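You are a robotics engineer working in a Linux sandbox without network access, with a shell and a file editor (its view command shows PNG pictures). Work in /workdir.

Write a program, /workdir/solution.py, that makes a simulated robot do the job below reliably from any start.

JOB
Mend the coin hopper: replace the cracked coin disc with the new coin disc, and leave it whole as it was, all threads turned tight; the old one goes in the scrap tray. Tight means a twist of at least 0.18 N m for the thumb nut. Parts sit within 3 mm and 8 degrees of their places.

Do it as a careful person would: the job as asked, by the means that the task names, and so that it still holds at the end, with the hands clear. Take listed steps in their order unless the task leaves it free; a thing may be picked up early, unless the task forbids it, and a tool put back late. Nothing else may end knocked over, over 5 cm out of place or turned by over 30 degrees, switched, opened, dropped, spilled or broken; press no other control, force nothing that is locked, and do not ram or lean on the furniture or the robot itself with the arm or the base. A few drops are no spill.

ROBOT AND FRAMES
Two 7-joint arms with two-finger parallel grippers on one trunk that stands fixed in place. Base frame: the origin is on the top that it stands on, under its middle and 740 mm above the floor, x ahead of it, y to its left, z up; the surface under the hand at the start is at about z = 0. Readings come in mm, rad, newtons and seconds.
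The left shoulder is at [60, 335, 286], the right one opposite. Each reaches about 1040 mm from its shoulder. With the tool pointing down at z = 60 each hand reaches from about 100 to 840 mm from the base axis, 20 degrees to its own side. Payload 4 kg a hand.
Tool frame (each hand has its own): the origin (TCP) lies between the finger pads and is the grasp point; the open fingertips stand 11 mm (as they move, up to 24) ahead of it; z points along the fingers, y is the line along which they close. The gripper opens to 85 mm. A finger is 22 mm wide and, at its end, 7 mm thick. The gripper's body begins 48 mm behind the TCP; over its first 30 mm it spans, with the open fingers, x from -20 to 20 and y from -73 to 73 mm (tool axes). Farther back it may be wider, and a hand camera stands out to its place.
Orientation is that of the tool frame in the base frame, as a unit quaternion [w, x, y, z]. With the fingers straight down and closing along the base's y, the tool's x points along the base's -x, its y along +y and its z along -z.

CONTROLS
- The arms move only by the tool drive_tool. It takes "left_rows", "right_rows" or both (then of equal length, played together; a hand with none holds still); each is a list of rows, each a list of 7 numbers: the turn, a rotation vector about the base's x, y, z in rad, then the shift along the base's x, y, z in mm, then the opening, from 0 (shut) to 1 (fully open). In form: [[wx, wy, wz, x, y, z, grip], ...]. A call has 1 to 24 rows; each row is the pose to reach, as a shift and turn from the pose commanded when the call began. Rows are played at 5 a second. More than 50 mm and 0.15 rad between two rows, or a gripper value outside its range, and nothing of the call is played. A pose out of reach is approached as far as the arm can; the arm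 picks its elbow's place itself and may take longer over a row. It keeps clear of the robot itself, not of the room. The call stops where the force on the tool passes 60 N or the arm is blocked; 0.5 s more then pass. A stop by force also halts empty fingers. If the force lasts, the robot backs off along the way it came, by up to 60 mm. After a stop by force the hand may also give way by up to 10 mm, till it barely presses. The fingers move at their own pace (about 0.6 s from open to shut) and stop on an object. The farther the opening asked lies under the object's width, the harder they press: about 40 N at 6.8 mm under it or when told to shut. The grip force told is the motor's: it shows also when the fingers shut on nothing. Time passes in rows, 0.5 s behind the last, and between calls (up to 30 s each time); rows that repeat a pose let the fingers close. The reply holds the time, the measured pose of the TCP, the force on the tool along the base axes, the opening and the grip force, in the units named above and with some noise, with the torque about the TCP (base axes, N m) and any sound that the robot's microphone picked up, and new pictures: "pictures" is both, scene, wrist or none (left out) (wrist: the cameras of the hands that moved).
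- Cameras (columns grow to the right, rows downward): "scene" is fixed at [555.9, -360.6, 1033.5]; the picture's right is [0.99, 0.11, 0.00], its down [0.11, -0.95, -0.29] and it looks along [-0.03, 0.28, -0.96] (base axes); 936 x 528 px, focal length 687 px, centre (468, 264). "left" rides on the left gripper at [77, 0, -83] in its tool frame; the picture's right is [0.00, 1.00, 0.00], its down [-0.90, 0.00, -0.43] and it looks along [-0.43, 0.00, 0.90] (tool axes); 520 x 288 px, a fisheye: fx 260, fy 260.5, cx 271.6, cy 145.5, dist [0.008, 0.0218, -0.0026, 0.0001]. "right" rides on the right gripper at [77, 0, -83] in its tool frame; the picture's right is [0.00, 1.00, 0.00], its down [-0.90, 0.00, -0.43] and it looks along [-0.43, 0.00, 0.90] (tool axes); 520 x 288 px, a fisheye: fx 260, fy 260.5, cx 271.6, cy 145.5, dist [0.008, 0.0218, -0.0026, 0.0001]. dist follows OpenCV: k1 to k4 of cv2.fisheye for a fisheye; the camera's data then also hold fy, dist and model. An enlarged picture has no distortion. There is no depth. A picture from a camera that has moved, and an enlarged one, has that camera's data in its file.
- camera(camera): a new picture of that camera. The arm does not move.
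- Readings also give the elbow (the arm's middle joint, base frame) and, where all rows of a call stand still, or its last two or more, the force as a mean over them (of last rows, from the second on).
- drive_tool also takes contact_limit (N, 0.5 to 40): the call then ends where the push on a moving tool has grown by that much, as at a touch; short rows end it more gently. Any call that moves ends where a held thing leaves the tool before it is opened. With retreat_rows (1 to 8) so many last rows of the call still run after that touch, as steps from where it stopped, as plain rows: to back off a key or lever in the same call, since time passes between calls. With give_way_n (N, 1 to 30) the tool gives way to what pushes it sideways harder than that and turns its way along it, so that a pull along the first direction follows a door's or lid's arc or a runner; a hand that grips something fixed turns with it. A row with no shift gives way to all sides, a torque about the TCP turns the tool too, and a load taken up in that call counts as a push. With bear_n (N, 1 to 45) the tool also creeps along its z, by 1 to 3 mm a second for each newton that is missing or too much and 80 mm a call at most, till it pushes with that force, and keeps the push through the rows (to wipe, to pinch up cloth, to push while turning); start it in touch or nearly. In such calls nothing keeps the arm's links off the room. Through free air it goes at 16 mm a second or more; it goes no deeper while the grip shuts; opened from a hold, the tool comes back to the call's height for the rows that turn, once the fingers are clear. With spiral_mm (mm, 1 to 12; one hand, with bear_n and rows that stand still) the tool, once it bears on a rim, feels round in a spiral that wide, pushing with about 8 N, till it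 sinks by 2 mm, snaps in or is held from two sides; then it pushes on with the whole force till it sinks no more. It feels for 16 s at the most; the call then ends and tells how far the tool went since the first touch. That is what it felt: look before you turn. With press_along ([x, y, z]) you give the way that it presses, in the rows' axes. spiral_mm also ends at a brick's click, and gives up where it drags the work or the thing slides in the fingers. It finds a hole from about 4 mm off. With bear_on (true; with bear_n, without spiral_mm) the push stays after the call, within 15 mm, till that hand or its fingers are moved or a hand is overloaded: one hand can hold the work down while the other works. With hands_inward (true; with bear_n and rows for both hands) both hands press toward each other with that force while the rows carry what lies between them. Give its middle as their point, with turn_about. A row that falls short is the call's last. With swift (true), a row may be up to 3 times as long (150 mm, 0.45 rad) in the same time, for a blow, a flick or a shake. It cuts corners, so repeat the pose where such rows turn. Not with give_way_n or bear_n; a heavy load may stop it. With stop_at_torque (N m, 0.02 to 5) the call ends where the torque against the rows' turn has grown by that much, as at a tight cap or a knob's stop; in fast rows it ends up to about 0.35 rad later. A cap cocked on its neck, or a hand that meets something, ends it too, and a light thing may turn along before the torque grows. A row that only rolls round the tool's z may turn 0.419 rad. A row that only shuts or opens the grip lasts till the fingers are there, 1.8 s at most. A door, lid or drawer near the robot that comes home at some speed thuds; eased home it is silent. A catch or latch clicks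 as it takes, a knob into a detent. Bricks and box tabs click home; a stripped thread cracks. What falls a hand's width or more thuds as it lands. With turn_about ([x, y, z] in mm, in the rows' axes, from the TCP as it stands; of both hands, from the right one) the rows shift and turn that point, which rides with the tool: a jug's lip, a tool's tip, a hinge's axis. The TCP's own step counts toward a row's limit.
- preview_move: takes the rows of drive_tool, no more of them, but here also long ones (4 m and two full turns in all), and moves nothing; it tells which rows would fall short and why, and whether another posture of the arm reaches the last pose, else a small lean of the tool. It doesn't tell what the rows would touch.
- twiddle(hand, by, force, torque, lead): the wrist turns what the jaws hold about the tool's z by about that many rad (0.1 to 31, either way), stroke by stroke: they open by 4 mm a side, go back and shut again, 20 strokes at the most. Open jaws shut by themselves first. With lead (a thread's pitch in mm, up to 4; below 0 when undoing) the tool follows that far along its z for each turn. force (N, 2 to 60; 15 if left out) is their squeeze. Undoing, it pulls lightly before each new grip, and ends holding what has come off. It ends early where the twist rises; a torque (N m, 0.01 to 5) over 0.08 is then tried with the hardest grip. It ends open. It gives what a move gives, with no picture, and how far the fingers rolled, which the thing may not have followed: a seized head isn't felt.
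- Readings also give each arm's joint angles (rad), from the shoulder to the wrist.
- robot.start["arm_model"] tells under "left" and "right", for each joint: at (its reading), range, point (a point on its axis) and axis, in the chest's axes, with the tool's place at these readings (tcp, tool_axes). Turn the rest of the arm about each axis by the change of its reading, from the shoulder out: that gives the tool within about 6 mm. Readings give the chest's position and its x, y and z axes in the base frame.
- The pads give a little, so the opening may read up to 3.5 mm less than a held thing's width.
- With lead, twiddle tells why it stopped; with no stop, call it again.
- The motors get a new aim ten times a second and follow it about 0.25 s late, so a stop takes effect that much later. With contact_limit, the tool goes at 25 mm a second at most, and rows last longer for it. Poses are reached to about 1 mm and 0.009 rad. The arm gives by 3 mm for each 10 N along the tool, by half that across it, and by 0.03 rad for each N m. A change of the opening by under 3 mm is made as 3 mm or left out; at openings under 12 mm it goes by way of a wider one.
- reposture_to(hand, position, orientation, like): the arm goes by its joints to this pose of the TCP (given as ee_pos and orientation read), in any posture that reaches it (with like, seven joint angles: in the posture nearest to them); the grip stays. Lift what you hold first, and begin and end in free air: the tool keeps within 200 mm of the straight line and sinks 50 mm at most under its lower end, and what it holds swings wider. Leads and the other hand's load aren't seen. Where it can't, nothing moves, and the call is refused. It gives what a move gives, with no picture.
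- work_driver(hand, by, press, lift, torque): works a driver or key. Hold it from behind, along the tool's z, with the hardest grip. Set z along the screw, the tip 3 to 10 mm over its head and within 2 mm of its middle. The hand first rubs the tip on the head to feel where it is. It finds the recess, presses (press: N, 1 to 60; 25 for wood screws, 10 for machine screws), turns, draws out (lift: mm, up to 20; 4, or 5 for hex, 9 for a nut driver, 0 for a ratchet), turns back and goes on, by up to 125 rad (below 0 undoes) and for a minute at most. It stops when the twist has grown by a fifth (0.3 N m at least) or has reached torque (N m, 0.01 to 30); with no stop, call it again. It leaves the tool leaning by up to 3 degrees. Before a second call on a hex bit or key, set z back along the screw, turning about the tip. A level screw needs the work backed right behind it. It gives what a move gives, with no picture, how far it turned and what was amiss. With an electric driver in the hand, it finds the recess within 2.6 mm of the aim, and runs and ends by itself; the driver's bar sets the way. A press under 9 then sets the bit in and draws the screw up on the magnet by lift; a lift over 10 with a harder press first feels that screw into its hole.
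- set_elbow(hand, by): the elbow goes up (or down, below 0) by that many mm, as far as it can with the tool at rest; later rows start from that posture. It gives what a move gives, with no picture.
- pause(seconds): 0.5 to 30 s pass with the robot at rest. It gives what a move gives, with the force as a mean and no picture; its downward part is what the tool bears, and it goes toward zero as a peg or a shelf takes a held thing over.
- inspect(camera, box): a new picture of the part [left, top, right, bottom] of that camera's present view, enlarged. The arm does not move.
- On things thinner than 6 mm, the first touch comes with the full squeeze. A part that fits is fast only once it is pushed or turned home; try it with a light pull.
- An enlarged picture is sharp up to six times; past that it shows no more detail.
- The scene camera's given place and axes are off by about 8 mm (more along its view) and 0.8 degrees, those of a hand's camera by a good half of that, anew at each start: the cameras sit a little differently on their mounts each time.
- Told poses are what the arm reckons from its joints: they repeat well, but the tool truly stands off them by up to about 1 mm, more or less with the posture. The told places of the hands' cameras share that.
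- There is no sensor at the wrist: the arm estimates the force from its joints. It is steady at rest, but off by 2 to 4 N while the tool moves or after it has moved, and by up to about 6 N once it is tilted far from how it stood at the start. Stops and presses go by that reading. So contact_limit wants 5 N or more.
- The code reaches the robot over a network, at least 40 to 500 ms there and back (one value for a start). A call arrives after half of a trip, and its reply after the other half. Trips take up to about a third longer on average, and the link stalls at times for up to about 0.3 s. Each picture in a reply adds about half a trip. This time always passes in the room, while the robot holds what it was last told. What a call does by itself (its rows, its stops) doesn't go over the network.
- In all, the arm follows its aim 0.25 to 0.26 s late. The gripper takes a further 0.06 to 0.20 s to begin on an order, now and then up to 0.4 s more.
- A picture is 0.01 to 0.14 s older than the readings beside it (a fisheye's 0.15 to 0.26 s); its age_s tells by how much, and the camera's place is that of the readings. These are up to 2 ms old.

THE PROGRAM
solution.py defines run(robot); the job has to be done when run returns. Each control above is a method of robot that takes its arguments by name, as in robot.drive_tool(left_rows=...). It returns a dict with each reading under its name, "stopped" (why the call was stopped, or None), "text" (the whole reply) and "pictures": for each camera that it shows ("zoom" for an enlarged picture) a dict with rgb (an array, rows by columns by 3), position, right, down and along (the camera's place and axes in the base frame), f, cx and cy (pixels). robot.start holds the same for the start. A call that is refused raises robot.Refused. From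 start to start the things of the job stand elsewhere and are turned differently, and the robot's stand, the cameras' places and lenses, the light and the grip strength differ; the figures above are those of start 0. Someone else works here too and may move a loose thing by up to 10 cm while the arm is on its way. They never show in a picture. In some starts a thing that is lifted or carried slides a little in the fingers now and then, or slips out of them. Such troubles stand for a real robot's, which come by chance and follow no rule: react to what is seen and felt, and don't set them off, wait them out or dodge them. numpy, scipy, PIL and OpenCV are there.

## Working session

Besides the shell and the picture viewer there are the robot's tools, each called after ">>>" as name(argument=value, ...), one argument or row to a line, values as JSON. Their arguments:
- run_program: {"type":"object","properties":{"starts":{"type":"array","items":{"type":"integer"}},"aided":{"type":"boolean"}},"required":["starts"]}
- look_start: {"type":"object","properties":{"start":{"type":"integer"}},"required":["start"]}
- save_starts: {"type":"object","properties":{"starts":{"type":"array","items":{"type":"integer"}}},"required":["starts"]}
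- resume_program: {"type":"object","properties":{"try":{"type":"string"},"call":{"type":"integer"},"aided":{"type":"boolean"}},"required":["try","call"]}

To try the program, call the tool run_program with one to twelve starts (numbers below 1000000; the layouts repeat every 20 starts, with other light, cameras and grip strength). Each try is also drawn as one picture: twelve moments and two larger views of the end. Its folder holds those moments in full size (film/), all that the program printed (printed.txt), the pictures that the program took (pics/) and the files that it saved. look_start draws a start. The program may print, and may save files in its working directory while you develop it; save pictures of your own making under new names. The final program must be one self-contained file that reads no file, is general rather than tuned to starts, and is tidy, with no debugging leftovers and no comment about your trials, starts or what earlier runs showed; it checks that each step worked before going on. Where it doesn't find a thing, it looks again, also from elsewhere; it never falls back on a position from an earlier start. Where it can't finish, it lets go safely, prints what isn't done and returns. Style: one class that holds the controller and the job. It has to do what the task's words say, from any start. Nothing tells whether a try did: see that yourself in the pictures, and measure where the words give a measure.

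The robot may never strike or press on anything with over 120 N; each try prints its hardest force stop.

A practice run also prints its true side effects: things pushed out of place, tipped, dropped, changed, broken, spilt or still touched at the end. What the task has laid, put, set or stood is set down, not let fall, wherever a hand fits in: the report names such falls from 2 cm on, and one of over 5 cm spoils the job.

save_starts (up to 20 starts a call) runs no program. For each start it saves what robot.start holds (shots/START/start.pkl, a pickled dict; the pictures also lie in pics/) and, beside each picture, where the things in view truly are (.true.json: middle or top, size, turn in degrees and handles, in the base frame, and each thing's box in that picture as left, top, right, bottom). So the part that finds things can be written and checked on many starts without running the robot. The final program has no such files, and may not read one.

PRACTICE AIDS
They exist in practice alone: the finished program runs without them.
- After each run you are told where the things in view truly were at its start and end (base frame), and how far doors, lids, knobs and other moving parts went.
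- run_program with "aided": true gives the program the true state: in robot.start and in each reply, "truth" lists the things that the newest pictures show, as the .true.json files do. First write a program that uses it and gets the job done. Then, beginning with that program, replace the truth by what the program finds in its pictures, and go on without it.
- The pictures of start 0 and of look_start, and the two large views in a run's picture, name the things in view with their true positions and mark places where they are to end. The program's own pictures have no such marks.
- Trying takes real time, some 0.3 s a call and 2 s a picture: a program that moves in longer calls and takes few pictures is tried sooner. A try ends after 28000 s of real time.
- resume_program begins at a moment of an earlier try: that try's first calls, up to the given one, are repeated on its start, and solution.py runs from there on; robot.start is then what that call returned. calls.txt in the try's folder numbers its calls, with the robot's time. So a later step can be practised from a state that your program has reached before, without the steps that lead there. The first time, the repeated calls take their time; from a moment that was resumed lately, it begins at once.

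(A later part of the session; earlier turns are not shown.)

```bash
cd /workdir && cat dev/tail.py dev/mock.py dev/mockall.sh dev/dl.py dev/t9.py dev/t5.py; ls runs; ls runs/014*/ | head -30
```

```text
# ======================= DEBUG TAIL =======================
import builtins, time, traceback, sys, os
np.set_printoptions(precision=1, suppress=True, linewidth=220)
_log = open('log.txt', 'w')
def L(*a): builtins.print(*a, file=_log, flush=True)
def print(*a):
    L('>>>', *a)
    if not str(a[0]).startswith('Done'): builtins.print(*a)
NAMES = {'new coin disc': 'coin disc', 'bowl': 'hopper bowl', 'hopper': 'hopper bowl', 'first thumb nut': 'thumb nut', 'second thumb nut': 'thumb nut', 'leaflet': 'coin hopper leaflet'}
class Proxy:
    def __init__(s, robot):
        s.r = robot; s.start = robot.start; s.Refused = robot.Refused; s.n = 0; s.truth = robot.start.get('truth') or []; s.t = 0; s.pics = 0
    def __getattr__(s, name):
        def call(**k):
            r = getattr(s.r, name)(**k); s.n += 1
            if r.get('truth'): s.truth = r['truth']
            s.t = r.get('t', s.t)
            st = '/'.join([f.name for f in traceback.extract_stack()[:-1] if f.name not in ('run', 'attempt', 'drive', 'play', 'wrapped', '<module>', '<genexpr>', '<listcomp>')][-3:])
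            if name in ('camera', 'inspect'):
                s.pics += 1; L(s.n, name, k, st, 'pic', s.pics); return r
            h = 'left' if 'left_rows' in k or k.get('hand') == 'left' or (name == 'pause' and s.job.main.name == 'left') else 'right'
            rows = k.get(h + '_rows'); A = s.job.arms[h]
            ex = [l for l in r['text'].split('\n') if not l.startswith(('left', 'right', 'chest', 't:', 'stopped', 'truth'))]
            w, x, y, z = r[h + '_orientation']; P = motion([*r[h + '_ee_pos'], *Rotation.from_quat([x, y, z, w]).as_rotvec()])
            B = Record(shoulder=A.shoulder, pose=P, elbow=np.array(r[h + '_elbow'])); c = coordinates_of(B, P[None])[0]
            err = (P[:3, 3] - A.pose[:3, 3] - rows[-1][3:6]) if rows else ''
            L(s.n, f'{s.t:.0f}s', h[0], st, len(rows) if rows else name, {a: b for a, b in k.items() if 'rows' not in a and a != 'hand'} or '', P[:3, 3], f'r{c[3]:.2f} l{norm(c[4:]):.2f} sw{elbow_swing(B)[0]:.2f}', 'e', err,
              'F', r[h + '_wrist_force'], 'Tz', r[h + '_torque'][2], 'w', r[h + '_grip_width'], 'g', r[h + '_grasp_force'], 'STOP ' + r['stopped'][:110] if r['stopped'] else '', *[e[:200] for e in ex if not e.startswith('stops so')])
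            return r
        return call
def _truth(job, thing, pose):
    c = [t for t in job.robot.truth if t['name'] == NAMES.get(thing.name, thing.name) and 'centre' in t]
    if not c: return ''
    mid = carry(pose, (0, 0, thing.shape.height / 2 if thing.kind != 'hopper' else 81))
    t = min(c, key=lambda t: norm(mid - t['centre']))
    return f"err {mid - t['centre']} yaw {math.degrees(wrap(yaw_of(pose) - math.radians(t['yaw']), thing.shape.period or 1e-9)):.1f} tilt {t['tilt']}"
_fit = fit; _best = [0, 0]
def fit(*a, **k):
    r = _fit(*a, **k)
    if r.share > _best[0]: _best[:] = r.share, r.shown
    return r
def _wrap(name):
    f = getattr(HopperRepair, name)
    def wrapped(self, *a, **k):
        _best[:] = 0, 0; t = time.process_time()
        try: r = f(self, *a, **k)
        finally:
            if name == 'check_hold' and a[0].held:
                A = a[0]; L('   HOLD', A.held.name, f'share {_best[0]:.2f}/{_best[1]:.2f}', A.hold[:3, 3], f'lean {math.degrees(lean_of(A.pose @ A.hold)):.1f}', _truth(self, A.held, A.pose @ A.hold))
        if name == 'sight':
            L('   SIGHT', a[0].name, f'share {_best[0]:.2f}/{_best[1]:.2f} cpu {time.process_time() - t:.1f}', *((r[1].pose[:3, 3], f'{math.degrees(yaw_of(r[1].pose)):.1f} lean {math.degrees(lean_of(r[1].pose)):.1f}', _truth(self, a[0], r[1].pose)) if r[1] else ('NONE',)))
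        if name == 'spot_leaflet': L('   LEAFLET', r, _best)
        if name == 'twist_borne': L('   TWIST', round(r, 3))
        if name == 'calibrate': C = self.cameras[a[0].name].correction; L('   CAL', C[:3, 3], np.degrees(turn_between(ORIGIN, C)), a[1].pose[:3, 3], _truth(self, a[1], a[1].pose))
        return r
    setattr(HopperRepair, name, wrapped)
for _n in ('sight', 'check_hold', 'spot_leaflet', 'twist_borne', 'calibrate'): _wrap(_n)
def run(robot):
    p = Proxy(robot); p.job = HopperRepair(p)
    try: p.job.run()
    except Exception: L(traceback.format_exc()); raise
    builtins.print(f't {p.t:.0f} calls {p.n} pics {p.pics} cpu {time.process_time():.0f} main {p.job.main.name}')
exec(open('/workdir/dev/dl.py').read())
import traceback
class Refused(Exception): pass
def world_of(s):
    T=truth0(s); g=lambda n:[t for t in T if t['name']==n]
    P=lambda t,z:frame((*t.get('centre',t.get('top'))[:2],z),math.radians(t['yaw']))
    W={}
    H=P(g('hopper bowl')[0],0)
    L=g('coin hopper leaflet')[0]; L=P(L,0)@frame((0,-96,0))
    if carry(inv(H),L[:3,3])[1]<0: H=H@frame(yaw=math.pi)
    W['hopper']=H; W['leaflet']=L
    TR={13:(19,-157),15:(79,-120),19:(224,-189)}
    tr=g('scrap'); W['scrap tray']=P(tr[0],0) if tr else frame((*TR[s%20],0))
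    W['new coin disc']=P(g('coin disc')[0],0)
    for n,k,x in (('cracked coin disc','disc',0),('stirrer','stirrer',0),('spindle cap','cap',0),('bowl','bowl',0),('first thumb nut','nut',88),('second thumb nut','nut',-88)):
        W[n]=H@frame((x,0,SEAT[k]))
    return W
class Mock:
    Refused=Refused
    def __init__(s,n,seed=None):
        s.start=pickle.load(open(f'/workdir/shots/{n%20}/start.pkl','rb')); s.W=world_of(n); s.t=0; s.calls=0; s.pics=0
        s.A={}; s.log=[]; s.warn=[]; s.things={t.name:t for t in vars(make_things()).values()}
        for a in SHOULDER:
            w,x,y,z=s.start[a+'_orientation']
            s.A[a]=Record(name=a,shoulder=np.array(SHOULDER[a],float),pose=motion([*s.start[a+'_ee_pos'],*Rotation.from_quat([x,y,z,w]).as_rotvec()]),width=85,held=None,hold=None,roll=s.start[a+'_joint angles'][6]*(1 if a=='right' else -1),tz=0,swing=0)
        s.thread={'first thumb nut':0,'second thumb nut':0}; s.minroom={}; s.minreach=(1e3,); s.trace=[]
    def reply(s,stopped=None,text=''):
        r={'stopped':stopped,'text':text,'t':s.t,'pictures':{}}; s.calls+=1; s.t+=0.3
        for a,A in s.A.items():
            q=Rotation.from_matrix(A.pose[:3,:3]).as_quat()
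            _,m,u,sd=elbow_circle(A,A.pose[None])
            r.update({a+'_ee_pos':list(A.pose[:3,3]),a+'_orientation':[q[3],*q[:3]],a+'_grip_width':A.width,a+'_torque':[0,0,A.tz],a+'_wrist_force':[0,0,0],a+'_joint angles':[0]*6+[A.roll*(1 if a=='right' else -1)],a+'_elbow':list((m+u*math.cos(A.swing)+sd*math.sin(A.swing))[0])})
        return r
    def pause(s,seconds): s.t+=seconds; return s.reply()
    def set_elbow(s,hand,by): s.t+=1.5; s.A[hand].swing=s.A[hand].swing*.5; return s.reply()
    def support(s,name,pose):
        k=s.things[name].kind; H=s.W['hopper']; p=carry(inv(H),pose[:3,3])
        if k=='nut':
            if min(norm(p[:2]-(x,0)) for x in (88,-88))<3: return 64
        elif norm(p[:2])<3: return SEAT[k]
        if np.abs(carry(inv(s.W['scrap tray']),pose[:3,3])[:2]).max()<60: return 4
        return 0
    def drive_tool(s,left_rows=None,right_rows=None,**o):
        A=s.A['left' if left_rows else 'right']; rows=np.array(left_rows or right_rows)
        assert 1<=len(rows)<=24,len(rows)
        P0=A.pose.copy(); prev=P0; stopped=None; text=''; s.t+=0.5
        for r in rows:
            P=motion([0,0,0,*r[:3]])@P0; P[:3,3]=P0[:3,3]+r[3:6]
            d=gap(P,prev); w=turn_between(prev,P); pure=norm(np.cross(w,P[:3,2]))<0.01
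            assert d<=50 and norm(w)<=(0.419 if pure else 0.15),(d,w)
            s.t+=max(.2,d/25 if 'contact_limit' in o else 0)
            op=r[6]*85
            if A.held and op>s.things[A.held].width+1:
                n=A.held; A.held=None; A.tz=0
                drop=s.W[n][2,3]-s.support(n,s.W[n])
                if drop>3 and s.thread.get(n,99)>6: s.warn.append(f'drop {n} {drop:.0f}')
            if not A.held:
                for n,t in s.things.items():
                    if t.width and op<t.width-1<A.width:
                        tip=carry(inv(s.W[n])@A.pose,(0,0,24))
                        if abs(norm(tip[:2])-t.aside)<(12 if abs(A.pose[2,2])<.99 else 4) and abs(tip[2]-t.tips)<(9 if abs(A.pose[2,2])<.99 else 5) and not (n in('cracked coin disc','new coin disc','stirrer') and any(o_ is not n and norm(s.W[o_][:2,3]-s.W[n][:2,3])<3 and 0<s.W[o_][2,3]-s.W[n][2,3]<20 and o_!='bowl' for o_ in s.W)):
                            A.held=n; A.hold=inv(A.pose)@s.W[n]; break
            A.width=s.things[A.held].width if A.held else op
            if A.held:
                n=A.held; Q=P@A.hold
                if n in s.thread and s.support(n,s.W[n])==64 and s.W[n][2,3]<=64.5 and (s.thread[n]<6 or w[2]<-.01):
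                    s.thread[n]=min(s.thread[n],6)+w[2]/TURN
                    if s.thread[n]<=0: s.thread[n]=0; A.tz=0.45 if op<5 else 0.25
                    s.W[n][2,3]=58+min(6,s.thread[n])
                    if P[2,3]-prev[2,3]>1 and abs(w[2])<.01 and s.thread[n]<6:
                        stopped='force'; 
                        if 'contact_limit' not in o: s.warn.append('pull on nut')
                    A.hold=inv(P)@s.W[n]
                else:
                    z=s.support(n,Q)
                    if Q[2,3]<z-1e-6 and P[2,3]<prev[2,3]:
                        if 'contact_limit' not in o and Q[2,3]<z-1: s.warn.append(f'ram {n} {Q[2,3]-z:.1f}')
                        P=raised(P,z-Q[2,3]); stopped='force' if o else None
                        if n=='spindle cap' and o.get('contact_limit',0)>13: text='heard: snap'
                    s.W[n]=P@A.hold
            A.pose=P; prev=P
            c=coordinates_of(A,P[None])[0]; dr=wrap(c[3]-A.roll); A.roll+=dr; A.swing=np.clip(A.swing+.5*dr,-1.35,1.35)
            if abs(A.roll)>3.05: s.warn.append(f'roll {A.roll:.2f}')
            rl=reach_left(A,P[None])[0]; s.minreach=min(s.minreach,(round(rl),s.calls,A.name))
            B=s.A['left' if A.name=='right' else 'right']
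            mb,rb=body_balls(B,B.pose[None],B.width,(0,))
            sol=trunk_solids()+[placed(b,s.W[n]) for n,t in s.things.items() for b in t.bulk if n in('leaflet',)]+[block(ORIGIN,m,m,r_) for m,r_ in zip(mb[0],rb)] if s.check else []
            if sol:
                m,r_=body_balls(A,P[None],A.width,(A.swing,A.swing) if abs(A.swing)<.3 else (-abs(A.swing),abs(A.swing)))
                for key,so in (('trunk',sol[:6]),('leaf',sol[6:8]+[block(s.W['hopper'],(-700,455,0),(700,500,900))]),('arm',sol[8:])):
                    d_=(distance(so,m)-r_)[0]; s.minroom[key]=min(s.minroom.get(key,(1e3,)),(round(d_.min()),s.calls,A.name[0],int(d_.argmin()),round(float(A.swing),1)))
            s.trace.append((s.calls,A.name,P[:3,3].copy(),A.roll))
            if stopped: break
        return s.reply(stopped,text)
    check=True
class Sim(HopperRepair):
    def cam(self,camera):
        v=Record(**vars(self.cameras[camera].lens))
        if camera in self.arms: v.told=self.arms[camera].pose@self.arms[camera].mount
        v.pose=v.told; return v
    def picture(self,camera): self.robot.pics+=1; self.robot.t+=.4; return self.cam(camera)
    def shown(self,thing,camera):
        v=self.cam(camera); P=self.robot.W[thing.name]; pts=carry(P,thing.shape.edges[::5,:3])
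        ok=inside(v,project(v,pts))&(carry(inv(v.pose),pts)[:,2]>0)
        if camera=='scene':
            for a in self.arms.values():
                rays=pts[:,None]+(v.pose[:3,3]-pts)[:,None]*np.linspace(0,.8,30)[:,None]
                ok&=distance(self.arm_solids(a),rays).min(1)>0
        else:
            a=self.arms[camera]; rays=pts[:,None]+(v.pose[:3,3]-pts)[:,None]*np.linspace(0,.9,40)[:,None]
            ok&=distance(finger_blocks(a.pose,a.width),rays).min(1)>0
        return ok.mean()
    def spot(self,thing,camera,view,places):
        if self.shown(thing,camera)>.5:
            thing.pose,thing.seen_by=self.robot.W[thing.name].copy(),camera; return True
        return False
    def spot_leaflet(self,camera,view):
        self.things.leaflet.pose,self.things.leaflet.seen_by=self.robot.W['leaflet'],camera; return True
    def sight(self,thing,camera,pose,reach,freedom=LYING):
        P=self.robot.W[thing.name].copy(); self.robot.pics+=1; self.robot.t+=.4
        sh=self.shown(thing,camera)
        if thing.shape.period: P=P@frame(yaw=round(wrap(yaw_of(pose)-yaw_of(P))/thing.shape.period)*thing.shape.period)
        else: P=P@frame(yaw=wrap(yaw_of(pose)-yaw_of(P)))
        if sh<.5: self.robot.warn.append(f'view {thing.name} {sh:.2f}')
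        return self.cam(camera),Record(pose=P,share=1,shown=sh) if sh>.3 and norm((P-pose)[:2,3])<reach+2 else None
    def check_hold(self,arm,most_lean): self.robot.pics+=1; self.robot.t+=.4
    def attempt(self,title,step,arguments):
        t=time.process_time(); c=self.robot.calls; t0=self.robot.t
        if self.robot.mover: self.robot.mover(title)
        super().attempt(title,step,arguments)
        self.robot.log.append((title,round(time.process_time()-t,1),self.robot.calls-c,round(self.robot.t-t0)))
    def set_down(self,arm,place):
        self.robot.log.append(('   down',arm.name,arm.held.name,place[:2,3].round(),round(math.degrees(lean_of(arm.pose@DOWN)))))
        super().set_down(arm,place)
    def park(self,arm,*busy):
        super().park(arm,*busy); self.robot.log.append(('park',self.robot.calls,arm.name,arm.pose[:3,3].round(),self.coordinates(arm)[[0,1,3]].round(1)))
    def travel(self,arm,goal,opening=None):
        try: super().travel(arm,goal,opening)
        except InterruptedError:
            if '-d' in sys.argv:
                print([f.name for f in traceback.extract_stack()[-5:]],arm.name,arm.held and arm.held.name,self.coordinates(arm),coordinates_of(arm,goal[None]),arm.pose[:3,3],goal[:3,3])
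                P=np.array([arm.pose,goal]); print(reach_left(arm,P)); print(self.clearance(arm,P,self.solids()+self.arm_solids(self.other(arm)),36).round())
                print({t.name:t.pose[:2,3] for t in vars(self.things).values()}); sys.argv.remove('-d')
            raise
Mock.mover=None
if __name__=='__main__':
    import io,contextlib
    verbose='-v' in sys.argv
    for n in [int(a) for a in sys.argv[1:] if a.isdigit()]:
        R=Mock(n); J=Sim(R); out=io.StringIO(); t=time.process_time()
        if '-m' in sys.argv:
            rng=np.random.default_rng(n)
            def mover(title):
                for key,name in (('fit the new','new coin disc'),('lay the','scrap tray'),('fit the stirrer','stirrer'),('fit the bowl','bowl'),('fit the first','first thumb nut')):
                    if title.startswith(key) and rng.random()<.5:
                        for _ in range(50):
                            a=rng.uniform(0,TURN); P=frame(rng.uniform(40,100)*np.array([math.cos(a),math.sin(a),0]))@R.W[name]@frame(yaw=rng.uniform(-.5,.5))
                            sol=trunk_solids()+[placed(b,R.W[m]) for m,t_ in R.things.items() if m!=name for b in t_.bulk]+[drum(R.W['scrap tray'],60,0,30)]*(name!='scrap tray')
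                            if distance(sol,carry(P,outline(R.things[name]))).min()>12: R.W[name]=P; R.log.append(('   moved',name,P[:2,3].round())); break
            R.mover=mover
        with contextlib.redirect_stdout(out):
            try: J.run()
            except Exception: print(traceback.format_exc())
        print(f'== {n} {J.main and J.main.name} t {R.t:.0f} cpu {time.process_time()-t:.0f}',*[f'{k}{v}'.replace("'","").replace(" ","") for k,v in R.minroom.items() if v[0]<40],'reach',R.minreach[0],'parks',[str(l[3][:2]) for l in R.log if l[0]=='park'],*R.warn[:6],flush=True)
        print('\n'.join(l for l in out.getvalue().split('\n') if l and not l.startswith('Done')))
        for l in R.log:
            if verbose or '-p' in sys.argv and l[0]=='park' or l[0].startswith('   ') and (l[0]=='   moved' or l[1]!=J.main.name or l[4]>25): print('  ',*l)
cd /workdir; B=${B:-0}
(timeout 570 python3 dev/mock.py $(seq $B $((B+9))) "$@" > /tmp/a.txt &  timeout 570 python3 dev/mock.py $(seq $((B+10)) $((B+19))) "$@" > /tmp/b.txt; wait); cat /tmp/a.txt /tmp/b.txt | grep -v "is mended" | uniq | cut -c1-240
import glob,json,pickle,sys,time,os
for f in sorted(glob.glob('/workdir/src/[0-8]*.py')): exec(compile(open(f).read(),f,'exec'))
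np.set_printoptions(precision=2,suppress=True,linewidth=200)
def loadpic(f):
    d=json.load(open(f[:-4]+'.json')); d['rgb']=cv2.imread(f)[...,::-1].copy(); return d
def draw(view,shape,pose,res=None,img=None,k=2):
    if img is None: img=cv2.resize(np.uint8(np.clip(view.rgb[...,::-1],0,255)),None,fx=k,fy=k,interpolation=cv2.INTER_CUBIC)
    e=visible_edges(view,shape,pose)
    for u in project(view,carry(pose,e[:,:3])):
        if abs(u).max()<5000: cv2.circle(img,tuple(np.round(((u+.5)*k-.5)*16).astype(int)),20,(255,0,255),-1,cv2.LINE_AA,4)
    if res is not None and res.share>0:
        for u in project(view,carry(pose,res.points)): cv2.circle(img,tuple(np.round(((u+.5)*k-.5)*16).astype(int)),20,(0,200,0),-1,cv2.LINE_AA,4)
    return img
def mont(ims,cols,H=None,out='/workdir/v.png'):
    if H: ims=[cv2.resize(i,None,fx=H/i.shape[0],fy=H/i.shape[0],interpolation=cv2.INTER_AREA) for i in ims]
    H=max(i.shape[0] for i in ims); W=max(i.shape[1] for i in ims)
    o=np.zeros(((len(ims)+cols-1)//cols*H,cols*W,3),np.uint8)
    for k,i in enumerate(ims): o[k//cols*H:k//cols*H+i.shape[0],k%cols*W:k%cols*W+i.shape[1]]=i
    cv2.imwrite(out,o)
def truth0(s): return json.load(open(f'/workdir/shots/{s%20}/pics/000_scene.true.json'))['things']
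def tget(s,n): return [t for t in truth0(s) if t['name']==n]
def zooms(run): return sorted(glob.glob(f'/workdir/runs/{run}/pics/*zoom.png'))
def rect(view,pose,z,half,res,tick=10):
    xs=np.arange(-half[0],half[0],res); ys=np.arange(half[1],-half[1],-res)
    P=np.stack(np.meshgrid(xs,ys,[z]),-1)[:,:,0]
    img=np.uint8(np.clip(sample(view.rgb,project(view,carry(pose,P)))[...,::-1],0,255)).copy()
    for x in np.arange(-(half[0]//tick)*tick,half[0],tick):
        for y in np.arange(-(half[1]//tick)*tick,half[1],tick):
            cv2.circle(img,(int(round((x+half[0])/res)),int(round((half[1]-y)/res))),2 if x==0 or y==0 else 1,(0,255,0) if x%(5*tick) or y%(5*tick) else (0,0,255),-1)
    return img
exec(open('/workdir/dev/dl.py').read())
T=make_things()
ims=[]
for run,s in (('014_start0',0),('014_start1',1)):
    log=open(f'/workdir/runs/{run}/log.txt').read().split('\n')
    files=sorted(f for f in glob.glob(f'/workdir/runs/{run}/pics/*.png'))
    pics=[(l,log[i+1]) for i,l in enumerate(log) if ' pic ' in l and 'camera' in l]
    files=[f for f in files if not os.path.basename(f).startswith('000')]
    for (l,n),f in zip([p for p in pics if 'inspect' in p[0]][:26],zooms(run)):
        if not os.path.exists(f): continue
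        if 'spot/sight' not in l: continue
        th={'hopper':T.hopper,'new':T.new,'scrap':T.tray}[n.split()[1]]
        t=tget(s,{'hopper':'hopper bowl','new':'coin disc','scrap':'scrap'}[n.split()[1]])[0]
        v=make_view(loadpic(f)); P=frame((*t.get('centre',t.get('top'))[:2],0),math.radians(t['yaw']))
        ax=v.pose[:3,:3]@np.r_[(np.array(v.rgb.shape[1::-1])/2-v.centre)/v.focal,1]; c=v.pose[:3,3]+ax*((th.shape.height*.6-v.pose[2,3])/ax[2])
        if norm((c-P[:3,3])[:2])>25: continue
        o=[]
        for fr in (LYING,(4,4,15,.02,.02,.1)):
            r=max([fit(v,th.shape,p,fr,2.6) for p in search(v,th.shape,turned_copies(th.shape,P,.1),grid(30,2),2)],key=lambda r:r.share); o.append(f'{r.share:.2f} z {r.pose[2,3]:.0f} lean {math.degrees(lean_of(r.pose)):.1f}')
        print(run,os.path.basename(f),l.split()[3],n.split()[1],n.split('share')[1][:10],o,v.rgb.shape,round(pixels_per_mm(v,P[:3,3]),1))
        ims.append(draw(v,th.shape,r.pose,r,k=1))
mont(ims[:12],4,300)
exec(open('/workdir/dev/dims.py').read())
ims=[]; keep={'leaf':[],'scrap':[],'coin disc':[]}
for s in range(20):
    v=make_view(loadpic(f'/workdir/shots/{s}/pics/000_scene.png')); b=tget(s,'hopper bowl')[0]; H=frame([*b['centre'][:2],0],math.radians(b['yaw']))
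    t=time.time(); sh=hopper_shape()
    pl=coloured_places(v,sh,grid(600,3)+[400,0,0])
    rs=[fit(v,sh,p,[5,5,.01,1e-4,1e-4,.05],4) for p in search(v,sh,turned_copies(sh,ORIGIN),pl,3)]
    r=max(rs,key=lambda r:r.share); o=f'{s} hop n={len(pl)} {np.round([x.share for x in rs],2)} {r.pose[:2,3]-H[:2,3]} {math.degrees(wrap(yaw_of(r.pose)-yaw_of(H),math.pi)):.1f} t{time.time()-t:.1f}'
    img=draw(v,sh,r.pose,r,k=1)
    v.pose=H@frame(yaw=round(wrap(yaw_of(r.pose)-yaw_of(H))/math.pi)*math.pi)@inv(r.pose)@v.pose
    t=time.time(); sh=leaflet_shape(); rs=[]
    for side in (H,H@frame(yaw=math.pi)):
        P=side@frame((0,170,0))
        rs+=[fit(v,sh,p,[8,8,.01,1e-4,1e-4,.05],7) for p in search(v,sh,turned_copies(sh,P,.35),grid(190,5),5)]
    L=tget(s,'coin hopper leaflet')[0]; P=frame([*L['centre'][:2],0],math.radians(L['yaw']))@frame((0,-96,0))
    r=max(rs,key=lambda r:r.share*r.shown); o+=f' | leaf {np.round([x.share*x.shown for x in rs],2)} {r.pose[:2,3]-P[:2,3]} {math.degrees(wrap(yaw_of(r.pose)-yaw_of(P))):.1f} t{time.time()-t:.1f}'
    draw(v,sh,r.pose,r,img,k=1); keep['leaf'].append([v,r.pose,[8,8,8,.01,.01,.05]])
    for n,sh in (('scrap',tray_shape()),('coin disc',disc_shape('white'))):
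        t=time.time(); pl=coloured_places(v,sh,carry(H,grid(520,sh.step)))
        rs=[fit(v,sh,p,[5,5,.01,1e-4,1e-4,.1],4) for p in search(v,sh,turned_copies(sh,ORIGIN),pl,sh.step)]
        if not rs: o+=' | none'; continue
        r=max(rs,key=lambda r:r.share); T=tget(s,n); T=T[0].get('centre',T[0].get('top')) if T else [0,0]
        o+=f' | {n[:5]} {len(pl)} {np.round([x.share for x in rs],2)} {(r.pose[:2,3]-T[:2]).round()} t{time.time()-t:.1f}'
        draw(v,sh,r.pose,r,img,k=1); keep[n].append([v,r.pose,[5,5,3,.01,.01,.05]])
    print(o); ims.append(img)
mont([ims[k] for k in (0,3,4,16)],2)
pickle.dump(keep,open('/tmp/keep.pkl','wb'))
002_start6
003_start0
004_start0
005_start0
006_start0
007_start0
008_start0
008_start14
009_start0
010_start0
011_start0
012_start20
012_start21
012_start22
012_start24
012_start25
012_start28
012_start30
012_start31
012_start32
012_start34
012_start36
012_start37
013_start0
014_start0
014_start1
runs/014_start0/:
calls.txt
film
film.png
log.txt
pics
printed.txt
solution.py

runs/014_start1/:
calls.txt
film
film.png
log.txt
pics
printed.txt
solution.py
```

```bash
cd /workdir && sed -n 1,130p runs/014_start1/log.txt | cut -c1-215
```

```text
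1 camera {'camera': 'scene'} _run_code/survey/picture pic 1
2 inspect {'camera': 'scene', 'box': [328, 262, 479, 393]} spot/sight/zoom pic 2
   SIGHT hopper share 0.37/0.84 cpu 0.9 NONE
3 inspect {'camera': 'scene', 'box': [370, 218, 494, 368]} spot/sight/zoom pic 3
   SIGHT hopper share 0.17/0.83 cpu 0.9 NONE
4 inspect {'camera': 'scene', 'box': [327, 274, 434, 457]} spot/sight/zoom pic 4
   SIGHT hopper share 0.19/0.86 cpu 1.0 NONE
5 camera {'camera': 'left'} _run_code/survey/picture pic 5
6 inspect {'camera': 'left', 'box': [124, 39, 211, 174]} spot/sight/zoom pic 6
   SIGHT hopper share 0.48/0.80 cpu 1.2 NONE
7 inspect {'camera': 'left', 'box': [129, 16, 220, 156]} spot/sight/zoom pic 7
   SIGHT hopper share 0.21/0.81 cpu 1.3 NONE
8 inspect {'camera': 'left', 'box': [143, 78, 232, 196]} spot/sight/zoom pic 8
   SIGHT hopper share 0.15/0.80 cpu 1.3 NONE
9 camera {'camera': 'right'} _run_code/survey/picture pic 9
10 inspect {'camera': 'right', 'box': [358, 0, 468, 165]} spot/sight/zoom pic 10
   SIGHT hopper share 0.62/0.79 cpu 1.2 [392.9 -14.2   0. ] 0.0 lean 0.0 err [-7.1  5.8  0. ] yaw 0.0 tilt 0
   LEAFLET False [np.float64(0.9186991869918699), 0.3554913294797688]
11 26s l survey/draw_in/follow 1  [343.3 153.7 410.3] r-2.57 l0.00 sw-0.04 e [-0.3  0.1  0.3] F [0.4, -0.4, -1.0] Tz -0.03 w 85.3 g 0.1 
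12 28s l survey/draw_in/follow 5  [339.4 155.8 410. ] r-1.93 l0.00 sw-0.03 e [-0.2 -0.3  0. ] F [-0.2, -0.6, -1.0] Tz -0.16 w 85.3 g 0.1 
13 29s l survey/draw_in/follow 5  [336.1 158.1 409.3] r-1.30 l0.00 sw-0.02 e [ 0.4 -0.6 -0.7] F [1.4, 0.6, -0.1] Tz -0.07 w 85.3 g 0.0 
14 31s l survey/draw_in/follow 5  [331.7 162.2 410.4] r-0.66 l0.01 sw-0.01 e [-0.   1.   0.4] F [-0.2, -0.8, -0.4] Tz 0.06 w 85.3 g 0.0 
15 32s l survey/draw_in/follow 5  [328.2 163.8 409.6] r-0.03 l0.01 sw-0.01 e [ 0.4  0.1 -0.4] F [-0.3, -0.9, -0.8] Tz -0.04 w 85.3 g 0.0 
16 34s l survey/draw_in/follow 5  [323.3 166.3 410.5] r0.62 l0.00 sw-0.00 e [-0.5  0.   0.5] F [-1.1, -1.2, 0.6] Tz 0.03 w 85.3 g 0.0 
17 36s l survey/draw_in/follow 5  [319.8 168.8 410. ] r1.25 l0.01 sw-0.00 e [-0.  0.  0.] F [-1.0, -0.6, -1.0] Tz -0.02 w 85.3 g 0.0 
18 37s l survey/draw_in/follow 5  [315.8 171.  409.7] r1.89 l0.00 sw0.01 e [-0.1 -0.3 -0.3] F [1.2, -1.1, -0.7] Tz -0.07 w 85.3 g 0.1 
19 39s l survey/draw_in/follow 6  [313.  173.3 409.7] r2.39 l0.00 sw0.01 e [ 0.3 -0.  -0.3] F [-0.4, -1.4, 0.2] Tz -0.18 w 85.3 g 0.0 
20 40s r survey/draw_in/follow 3  [ 415.9 -193.8  411.1] r2.76 l0.01 sw0.36 e [0.  0.8 1.1] F [-1.2, 0.4, -0.4] Tz -0.16 w 85.3 g 0.1 
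21 42s r draw_in/follow/raise_elbow set_elbow {'by': 300} [ 415.6 -194.1  409.9] r2.76 l0.00 sw0.24 e  F [-0.6, 0.7, 0.2] Tz -0.07 w 85.3 g 0.1 
22 43s r survey/draw_in/follow 5  [ 339.3 -224.8  410.3] r2.40 l0.00 sw-0.04 e [0.2 0.1 0.3] F [-0.1, -0.8, -1.1] Tz 0.01 w 85.3 g 0.1 
23 camera {'camera': 'scene'} _run_code/survey/picture pic 11
   LEAFLET False [np.float64(0.4646153846153846), 0.9393063583815029]
24 camera {'camera': 'left'} _run_code/survey/picture pic 12
   LEAFLET False [np.float64(0.4251012145748988), 0.7138728323699421]
25 camera {'camera': 'right'} _run_code/survey/picture pic 13
   LEAFLET False [np.float64(0.7672413793103449), 0.3352601156069364]
26 53s l survey/draw_in/follow 1  [313.  173.4 409.7] r2.39 l0.00 sw0.02 e [ 0.   0.1 -0.3] F [-0.5, -1.4, 0.2] Tz -0.18 w 85.3 g 0.0 
27 54s l survey/draw_in/follow 5  [312.8 172.8 410.6] r1.78 l0.00 sw0.01 e [-0.1 -0.6  0.6] F [-0.7, -1.2, 0.7] Tz -0.04 w 85.3 g 0.0 
28 56s l survey/draw_in/follow 5  [313.6 173.9 410.5] r1.17 l0.00 sw0.01 e [0.8 0.5 0.5] F [-0.5, -0.1, -0.8] Tz -0.1 w 85.3 g 0.1 
29 58s l survey/draw_in/follow 5  [311.8 173.4 410. ] r0.80 l0.00 sw0.02 e [-1. -0.  0.] F [-0.4, -2.5, -0.3] Tz 0.1 w 85.3 g 0.0 
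30 58s r survey/draw_in/follow 1  [ 339.3 -224.9  410.2] r2.40 l0.00 sw-0.04 e [0.  0.  0.2] F [0.1, -0.6, -1.1] Tz 0.0 w 85.3 g 0.1 
31 60s r survey/draw_in/follow 5  [ 339.2 -225.   410.2] r1.78 l0.00 sw-0.04 e [-0.  -0.1  0.2] F [-0.7, -0.3, -0.2] Tz -0.05 w 85.3 g 0.0 
32 62s r survey/draw_in/follow 5  [ 339.  -225.3  409.3] r1.17 l0.01 sw-0.04 e [-0.1 -0.3 -0.7] F [-1.6, -1.0, -0.5] Tz -0.1 w 85.3 g 0.1 
33 63s r survey/draw_in/follow 5  [ 339.7 -225.   410.3] r0.80 l0.01 sw-0.03 e [ 0.6 -0.   0.3] F [-0.9, 0.4, 1.4] Tz 0.12 w 85.3 g 0.0 
34 camera {'camera': 'scene'} _run_code/survey/picture pic 14
   LEAFLET True [np.float64(0.558282208588957), 0.9421965317919075]
>>> Done: find the hopper.
35 camera {'camera': 'scene'} _run_code/prepare/picture pic 15
36 inspect {'camera': 'scene', 'box': [426, 185, 503, 259]} spot/sight/zoom pic 16
   SIGHT new coin disc share 0.50/0.85 cpu 0.2 NONE
37 inspect {'camera': 'scene', 'box': [422, 210, 500, 285]} spot/sight/zoom pic 17
   SIGHT new coin disc share 0.19/0.85 cpu 0.2 NONE
38 inspect {'camera': 'scene', 'box': [342, 17, 414, 83]} spot/sight/zoom pic 18
   SIGHT new coin disc share 0.11/0.83 cpu 0.3 NONE
39 inspect {'camera': 'scene', 'box': [530, 147, 657, 269]} spot/sight/zoom pic 19
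   SIGHT scrap tray share 0.54/0.75 cpu 0.1 NONE
40 inspect {'camera': 'scene', 'box': [538, 176, 662, 295]} spot/sight/zoom pic 20
   SIGHT scrap tray share 0.25/0.74 cpu 0.1 NONE
41 inspect {'camera': 'scene', 'box': [522, 121, 650, 244]} spot/sight/zoom pic 21
   SIGHT scrap tray share 0.19/0.75 cpu 0.1 NONE
42 71s r park/travel/follow 7  [ 343.5 -392.9  399.4] r0.80 l0.00 sw-0.04 e [-0.7 -0.3 -0.6] F [0.2, 0.7, 0.7] Tz -0.15 w 85.3 g 0.1 
43 74s l calibrate/travel/follow 4  [346.   72.1 316.4] r1.40 l0.00 sw-0.11 e [-0.2  0.2  0.3] F [-0.5, 0.7, -0.2] Tz -0.05 w 85.3 g 0.1 
44 75s l calibrate/travel/follow 5  [352.8 -14.  245.2] r1.85 l0.00 sw-0.16 e [-0.1  0.2 -0.4] F [0.1, -1.7, -1.1] Tz 0.03 w 85.3 g 0.0 
45 inspect {'camera': 'left', 'box': [183, 0, 433, 187]} calibrate/sight/zoom pic 22
   SIGHT hopper share 0.96/0.79 cpu 5.2 [401.5 -17.   -4.1] -0.1 lean 0.1 err [ 1.6  3.2 -4.1] yaw -0.1 tilt 0
46 84s l calibrate/travel/follow 14  [362.2 -16.7 185.7] r0.40 l0.01 sw-0.37 e [ 0.3 -0.4 -0.4] F [0.2, -1.8, -0.2] Tz 0.19 w 85.3 g 0.1 
47 86s l travel/follow/raise_elbow set_elbow {'by': 300} [362.5 -16.5 185.7] r0.40 l0.01 sw-0.09 e  F [-0.1, -1.1, 0.0] Tz 0.09 w 85.3 g 0.1 
48 inspect {'camera': 'left', 'box': [145, 0, 350, 202]} calibrate/sight/zoom pic 23
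   SIGHT hopper share 0.94/0.64 cpu 2.3 [404.  -21.4   0.1] -0.1 lean 0.1 err [ 3.8 -1.5  0.1] yaw -0.1 tilt 0
49 91s l calibrate/travel/follow 9  [359.9 -20.2 246. ] r-0.40 l0.01 sw-0.19 e [-0.1 -0.2  0.4] F [-0.9, 0.6, 0.9] Tz -0.04 w 85.3 g 0.1 
50 inspect {'camera': 'left', 'box': [125, 15, 346, 170]} calibrate/sight/zoom pic 24
   SIGHT hopper share 0.96/0.79 cpu 2.4 [400.1 -20.   -0.2] -0.1 lean 0.1 err [ 0.1 -0.1 -0.2] yaw -0.1 tilt 0
51 97s l calibrate/travel/follow 13  [440.2 -20.1 185.8] r-1.85 l0.00 sw-0.43 e [ 0.2 -0.  -0.3] F [-0.5, -1.0, -0.3] Tz -0.02 w 85.3 g 0.0 
52 98s l travel/follow/raise_elbow set_elbow {'by': 300} [440.1 -20.1 186.1] r-1.85 l0.00 sw-0.18 e  F [-0.3, -0.2, -1.8] Tz -0.07 w 85.3 g 0.0 
53 inspect {'camera': 'left', 'box': [195, 0, 398, 196]} calibrate/sight/zoom pic 25
   SIGHT hopper share 0.93/0.68 cpu 2.3 [400.  -20.1  -0.1] -0.1 lean 0.0 err [-0.  -0.2 -0.1] yaw -0.1 tilt 0
   CAL [ 0.3  5.5 -2. ] [0.1 0.  0.1] [400.  -20.1   0. ] err [-0.  -0.1  0. ] yaw -0.1 tilt 0
>>> Done: calibrate the hand camera.
54 camera {'camera': 'left'} find_spares/find/picture pic 26
55 inspect {'camera': 'left', 'box': [228, 172, 313, 242]} spot/sight/zoom pic 27
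   SIGHT new coin disc share 0.86/0.82 cpu 0.4 [567.1  57.4  -0. ] 39.8 lean 0.0 err [ 0.1 -0.6 -0.5] yaw -0.2 tilt 0
56 camera {'camera': 'left'} find_spares/find/picture pic 28
57 inspect {'camera': 'left', 'box': [104, 195, 226, 287]} spot/sight/zoom pic 29
   SIGHT scrap tray share 0.35/0.75 cpu 0.2 NONE
58 inspect {'camera': 'left', 'box': [115, 179, 240, 287]} spot/sight/zoom pic 30
   SIGHT scrap tray share 0.35/0.75 cpu 0.2 NONE
59 inspect {'camera': 'left', 'box': [152, 205, 270, 287]} spot/sight/zoom pic 31
   SIGHT scrap tray share 0.37/0.75 cpu 0.2 NONE
60 camera {'camera': 'scene'} find_spares/find/picture pic 32
61 inspect {'camera': 'scene', 'box': [530, 146, 657, 268]} spot/sight/zoom pic 33
   SIGHT scrap tray share 0.57/0.75 cpu 0.1 [719.6 -42.9   0. ] -26.3 lean 0.0 err [-4.4  1.1 -0.5] yaw -0.3 tilt 0
>>> Done: find the new disc and the tray.
62 112s l reach_for_nut/travel/follow 12  [478.8 -20.7 145.6] r-0.37 l0.00 sw0.07 e [ 0.5 -0.1 -0.8] F [-0.7, -0.9, -0.2] Tz -0.01 w 34.8 g 0.0 
63 114s l reach_for_nut/travel/follow 5  [487.2 -20.5 136.9] r-0.00 l0.01 sw0.13 e [-0.8 -0.2  0.4] F [-0.2, -1.0, 1.2] Tz 0.01 w 34.8 g 0.0 
64 inspect {'camera': 'left', 'box': [237, 116, 302, 175]} measure/sight/zoom pic 34
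   SIGHT first thumb nut share 0.96/1.00 cpu 0.1 [487.7 -19.7  57. ] -0.1 lean 0.1 err [-0.3  0.3 -1.5] yaw 0.0 tilt 0
65 115s l reach_for_nut/descend/slide 2  [487.5 -19.  119.5] r0.00 l0.00 sw0.13 e [-0.2  0.7  0. ] F [-0.6, 0.3, -0.5] Tz 0.05 w 34.8 g 0.0 
66 117s l reach_for_nut/descend/slide 6 {'contact_limit': 8} [488.2 -19.3  91.6] r0.00 l0.00 sw0.13 e [0.5 0.4 0.1] F [-0.9, 0.0, 0.8] Tz 0.09 w 34.8 g 0.0 
67 118s l descend/settle/slide 3  [487.5 -20.5  91.3] r-0.00 l0.00 sw0.13 e [-0.2 -0.8 -0.2] F [-0.8, -0.4, -0.6] Tz 0.05 w 34.8 g 0.0 
68 119s l descend/settle/slide 3  [488.  -19.7  92.3] r0.00 l0.01 sw0.13 e [0.3 0.  0.8] F [-1.6, -0.5, -1.0] Tz -0.05 w 34.8 g 0.1 
69 120s l descend/settle/slide 3  [487.  -19.7  91. ] r0.00 l0.01 sw0.13 e [-0.7  0.  -0.5] F [-1.2, -0.3, -0.5] Tz 0.1 w 34.8 g 0.0 
70 122s l unscrew/swing_back/stroke 7  [487.5 -20.   91.2] r-1.60 l0.01 sw-0.79 e [ 0.5 -0.3  0.2] F [0.4, -0.5, -0.3] Tz 0.06 w 34.8 g 0.1 
71 126s l take_off/unscrew/stroke 10  [487.9 -20.2  91.1] r1.59 l0.01 sw1.08 e [ 0.4 -0.2 -0.6] F [-1.0, -0.5, 0.9] Tz 0.12 w 27.5 g 41.1 
72 129s l unscrew/swing_back/stroke 10  [487.8 -19.8  91.3] r-1.59 l0.01 sw-0.79 e [-0.1  0.4  0.2] F [-1.2, -1.0, -1.1] Tz 0.06 w 34.8 g 0.1 
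73 130s l swing_back/settle/slide 3  [487.7 -19.5  92.3] r-1.60 l0.00 sw-0.80 e [-0.   0.2  0.3] F [-1.3, -0.1, -1.2] Tz -0.01 w 34.8 g 0.0 
74 134s l take_off/unscrew/stroke 10  [487.6 -20.   92.7] r1.60 l0.01 sw1.09 e [-0.1 -0.5 -0.1] F [3.0, -0.7, 0.3] Tz -0.13 w 27.5 g 40.9 
75 137s l unscrew/swing_back/stroke 10  [487.3 -19.2  92.5] r-1.61 l0.01 sw-0.80 e [-0.3  0.8 -0.2] F [-0.9, 0.1, -0.5] Tz -0.12 w 35.1 g 0.0 
76 138s l swing_back/settle/slide 3  [487.8 -20.   92.7] r-1.60 l0.00 sw-0.80 e [ 0.1 -0.3  0.2] F [-0.4, 0.3, 0.0] Tz -0.08 w 35.1 g 0.0 
77 142s l take_off/unscrew/stroke 10  [488.  -19.9  93.1] r1.60 l0.00 sw1.09 e [ 0.2  0.1 -0.1] F [0.0, 1.4, 0.1] Tz -0.04 w 26.7 g 41.3 
78 145s l unscrew/swing_back/stroke 11  [488.3 -19.7  92.7] r-1.60 l0.01 sw-0.98 e [ 0.3  0.2 -0.4] F [-1.1, -0.7, 0.6] Tz 0.02 w 34.8 g 0.1 
79 149s l take_off/unscrew/stroke 10  [487.7 -20.2  93.9] r1.61 l0.00 sw0.91 e [-0.6 -0.5  0.7] F [1.6, 0.5, -0.6] Tz -0.09 w 26.7 g 40.3 
80 152s l unscrew/swing_back/stroke 11  [488.2 -19.7  94. ] r-1.61 l0.00 sw-0.69 e [0.5 0.5 0.1] F [-1.0, -0.9, -0.4] Tz -0.06 w 34.8 g 0.2 
81 156s l take_off/unscrew/stroke 10  [487.9 -20.3  94.5] r1.60 l0.00 sw0.75 e [-0.3 -0.6 -0. ] F [-0.2, -0.1, -0.5] Tz 0.0 w 26.5 g 40.6 
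82 159s l unscrew/swing_back/stroke 10  [488.  -19.6  94.1] r-1.60 l0.01 sw-1.12 e [ 0.1  0.7 -0.4] F [-1.3, -0.2, -0.1] Tz 0.04 w 34.8 g 0.1 
83 163s l take_off/unscrew/stroke 10  [487.8 -20.3  94.6] r1.60 l0.00 sw0.75 e [-0.2 -0.7 -0. ] F [-0.1, 0.9, -1.1] Tz -0.05 w 26.7 g 40.9 
84 166s l unscrew/swing_back/stroke 10  [488.1 -19.   95.2] r-1.60 l0.00 sw-1.13 e [0.3 1.3 0.6] F [-2.1, -0.9, -0.8] Tz -0.04 w 34.8 g 0.1 
85 168s l swing_back/settle/slide 3  [487.6 -21.3  93.6] r-1.60 l0.00 sw-1.13 e [-0.1 -1.6 -1. ] F [-1.7, -0.5, -0.2] Tz 0.02 w 34.8 g 0.0 
86 169s l swing_back/settle/slide 3  [488.  -19.2  95. ] r-1.60 l0.00 sw-1.12 e [0.3 0.5 0.4] F [-1.5, -1.2, 0.0] Tz -0.14 w 34.8 g 0.0 
87 170s l swing_back/settle/slide 3  [487.4 -20.   94.8] r-1.60 l0.00 sw-1.12 e [-0.3 -0.3  0.2] F [-1.4, -1.0, -0.1] Tz -0.15 w 34.8 g 0.0 
88 173s l take_off/unscrew/stroke 10  [488.1 -19.8  95.2] r1.60 l0.00 sw0.76 e [ 0.7  0.2 -0.1] F [1.9, -0.4, -0.1] Tz 0.06 w 26.7 g 41.2 
89 177s l unscrew/swing_back/stroke 11  [487.1 -19.8  95.7] r-1.60 l0.01 sw-0.84 e [-1.   0.   0.5] F [-1.0, -0.4, -0.1] Tz -0.11 w 34.8 g 0.1 
90 178s l swing_back/settle/slide 3  [487.4 -19.   94.3] r-1.60 l0.00 sw-0.84 e [-0.3  0.7 -0.8] F [-0.7, -0.6, -0.4] Tz -0.16 w 34.8 g 0.1 
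91 179s l swing_back/settle/slide 3  [487.8 -20.5  95.7] r-1.60 l0.01 sw-0.84 e [ 0.1 -0.8  0.6] F [-1.0, -0.3, -0.3] Tz -0.03 w 34.8 g 0.1 
92 181s l swing_back/settle/slide 3  [487.9 -19.8  95.3] r-1.60 l0.01 sw-0.84 e [ 0.2 -0.1  0.2] F [-1.2, -0.5, -0.8] Tz -0.06 w 34.8 g 0.0 
93 184s l take_off/unscrew/stroke 10  [487.8 -20.3  95.7] r1.60 l0.00 sw1.04 e [-0.1 -0.5 -0.1] F [-3.1, -0.4, -1.1] Tz -0.11 w 26.5 g 40.6 
94 187s l unscrew/swing_back/stroke 10  [488.6 -18.9  95.1] r-1.60 l0.01 sw-0.84 e [ 0.8  1.4 -0.6] F [-0.9, -1.0, -0.2] Tz 0.04 w 34.8 g 0.0 
95 189s l swing_back/settle/slide 3  [487.5 -20.3  95.8] r-1.60 l0.00 sw-0.84 e [-0.2 -0.6  0.2] F [-1.4, -0.4, 0.3] Tz 0.02 w 34.8 g 0.0 
96 192s l take_off/unscrew/stroke 10  [488.2 -19.6  96.7] r1.60 l0.01 sw1.04 e [0.7 0.7 0.4] F [0.9, 1.7, 0.5] Tz -0.01 w 26.7 g 40.9 
97 196s l unscrew/swing_back/stroke 11  [487.6 -19.8  95.9] r-1.60 l0.00 sw-1.02 e [-0.6 -0.2 -0.8] F [-0.9, 0.2, -0.1] Tz 0.0 w 34.8 g 0.1 
98 199s l take_off/unscrew/stroke 10  [488.5 -19.3  96.9] r1.60 l0.00 sw0.85 e [0.9 0.5 0.5] F [0.0, 2.0, -0.5] Tz -0.02 w 26.7 g 40.5 
```

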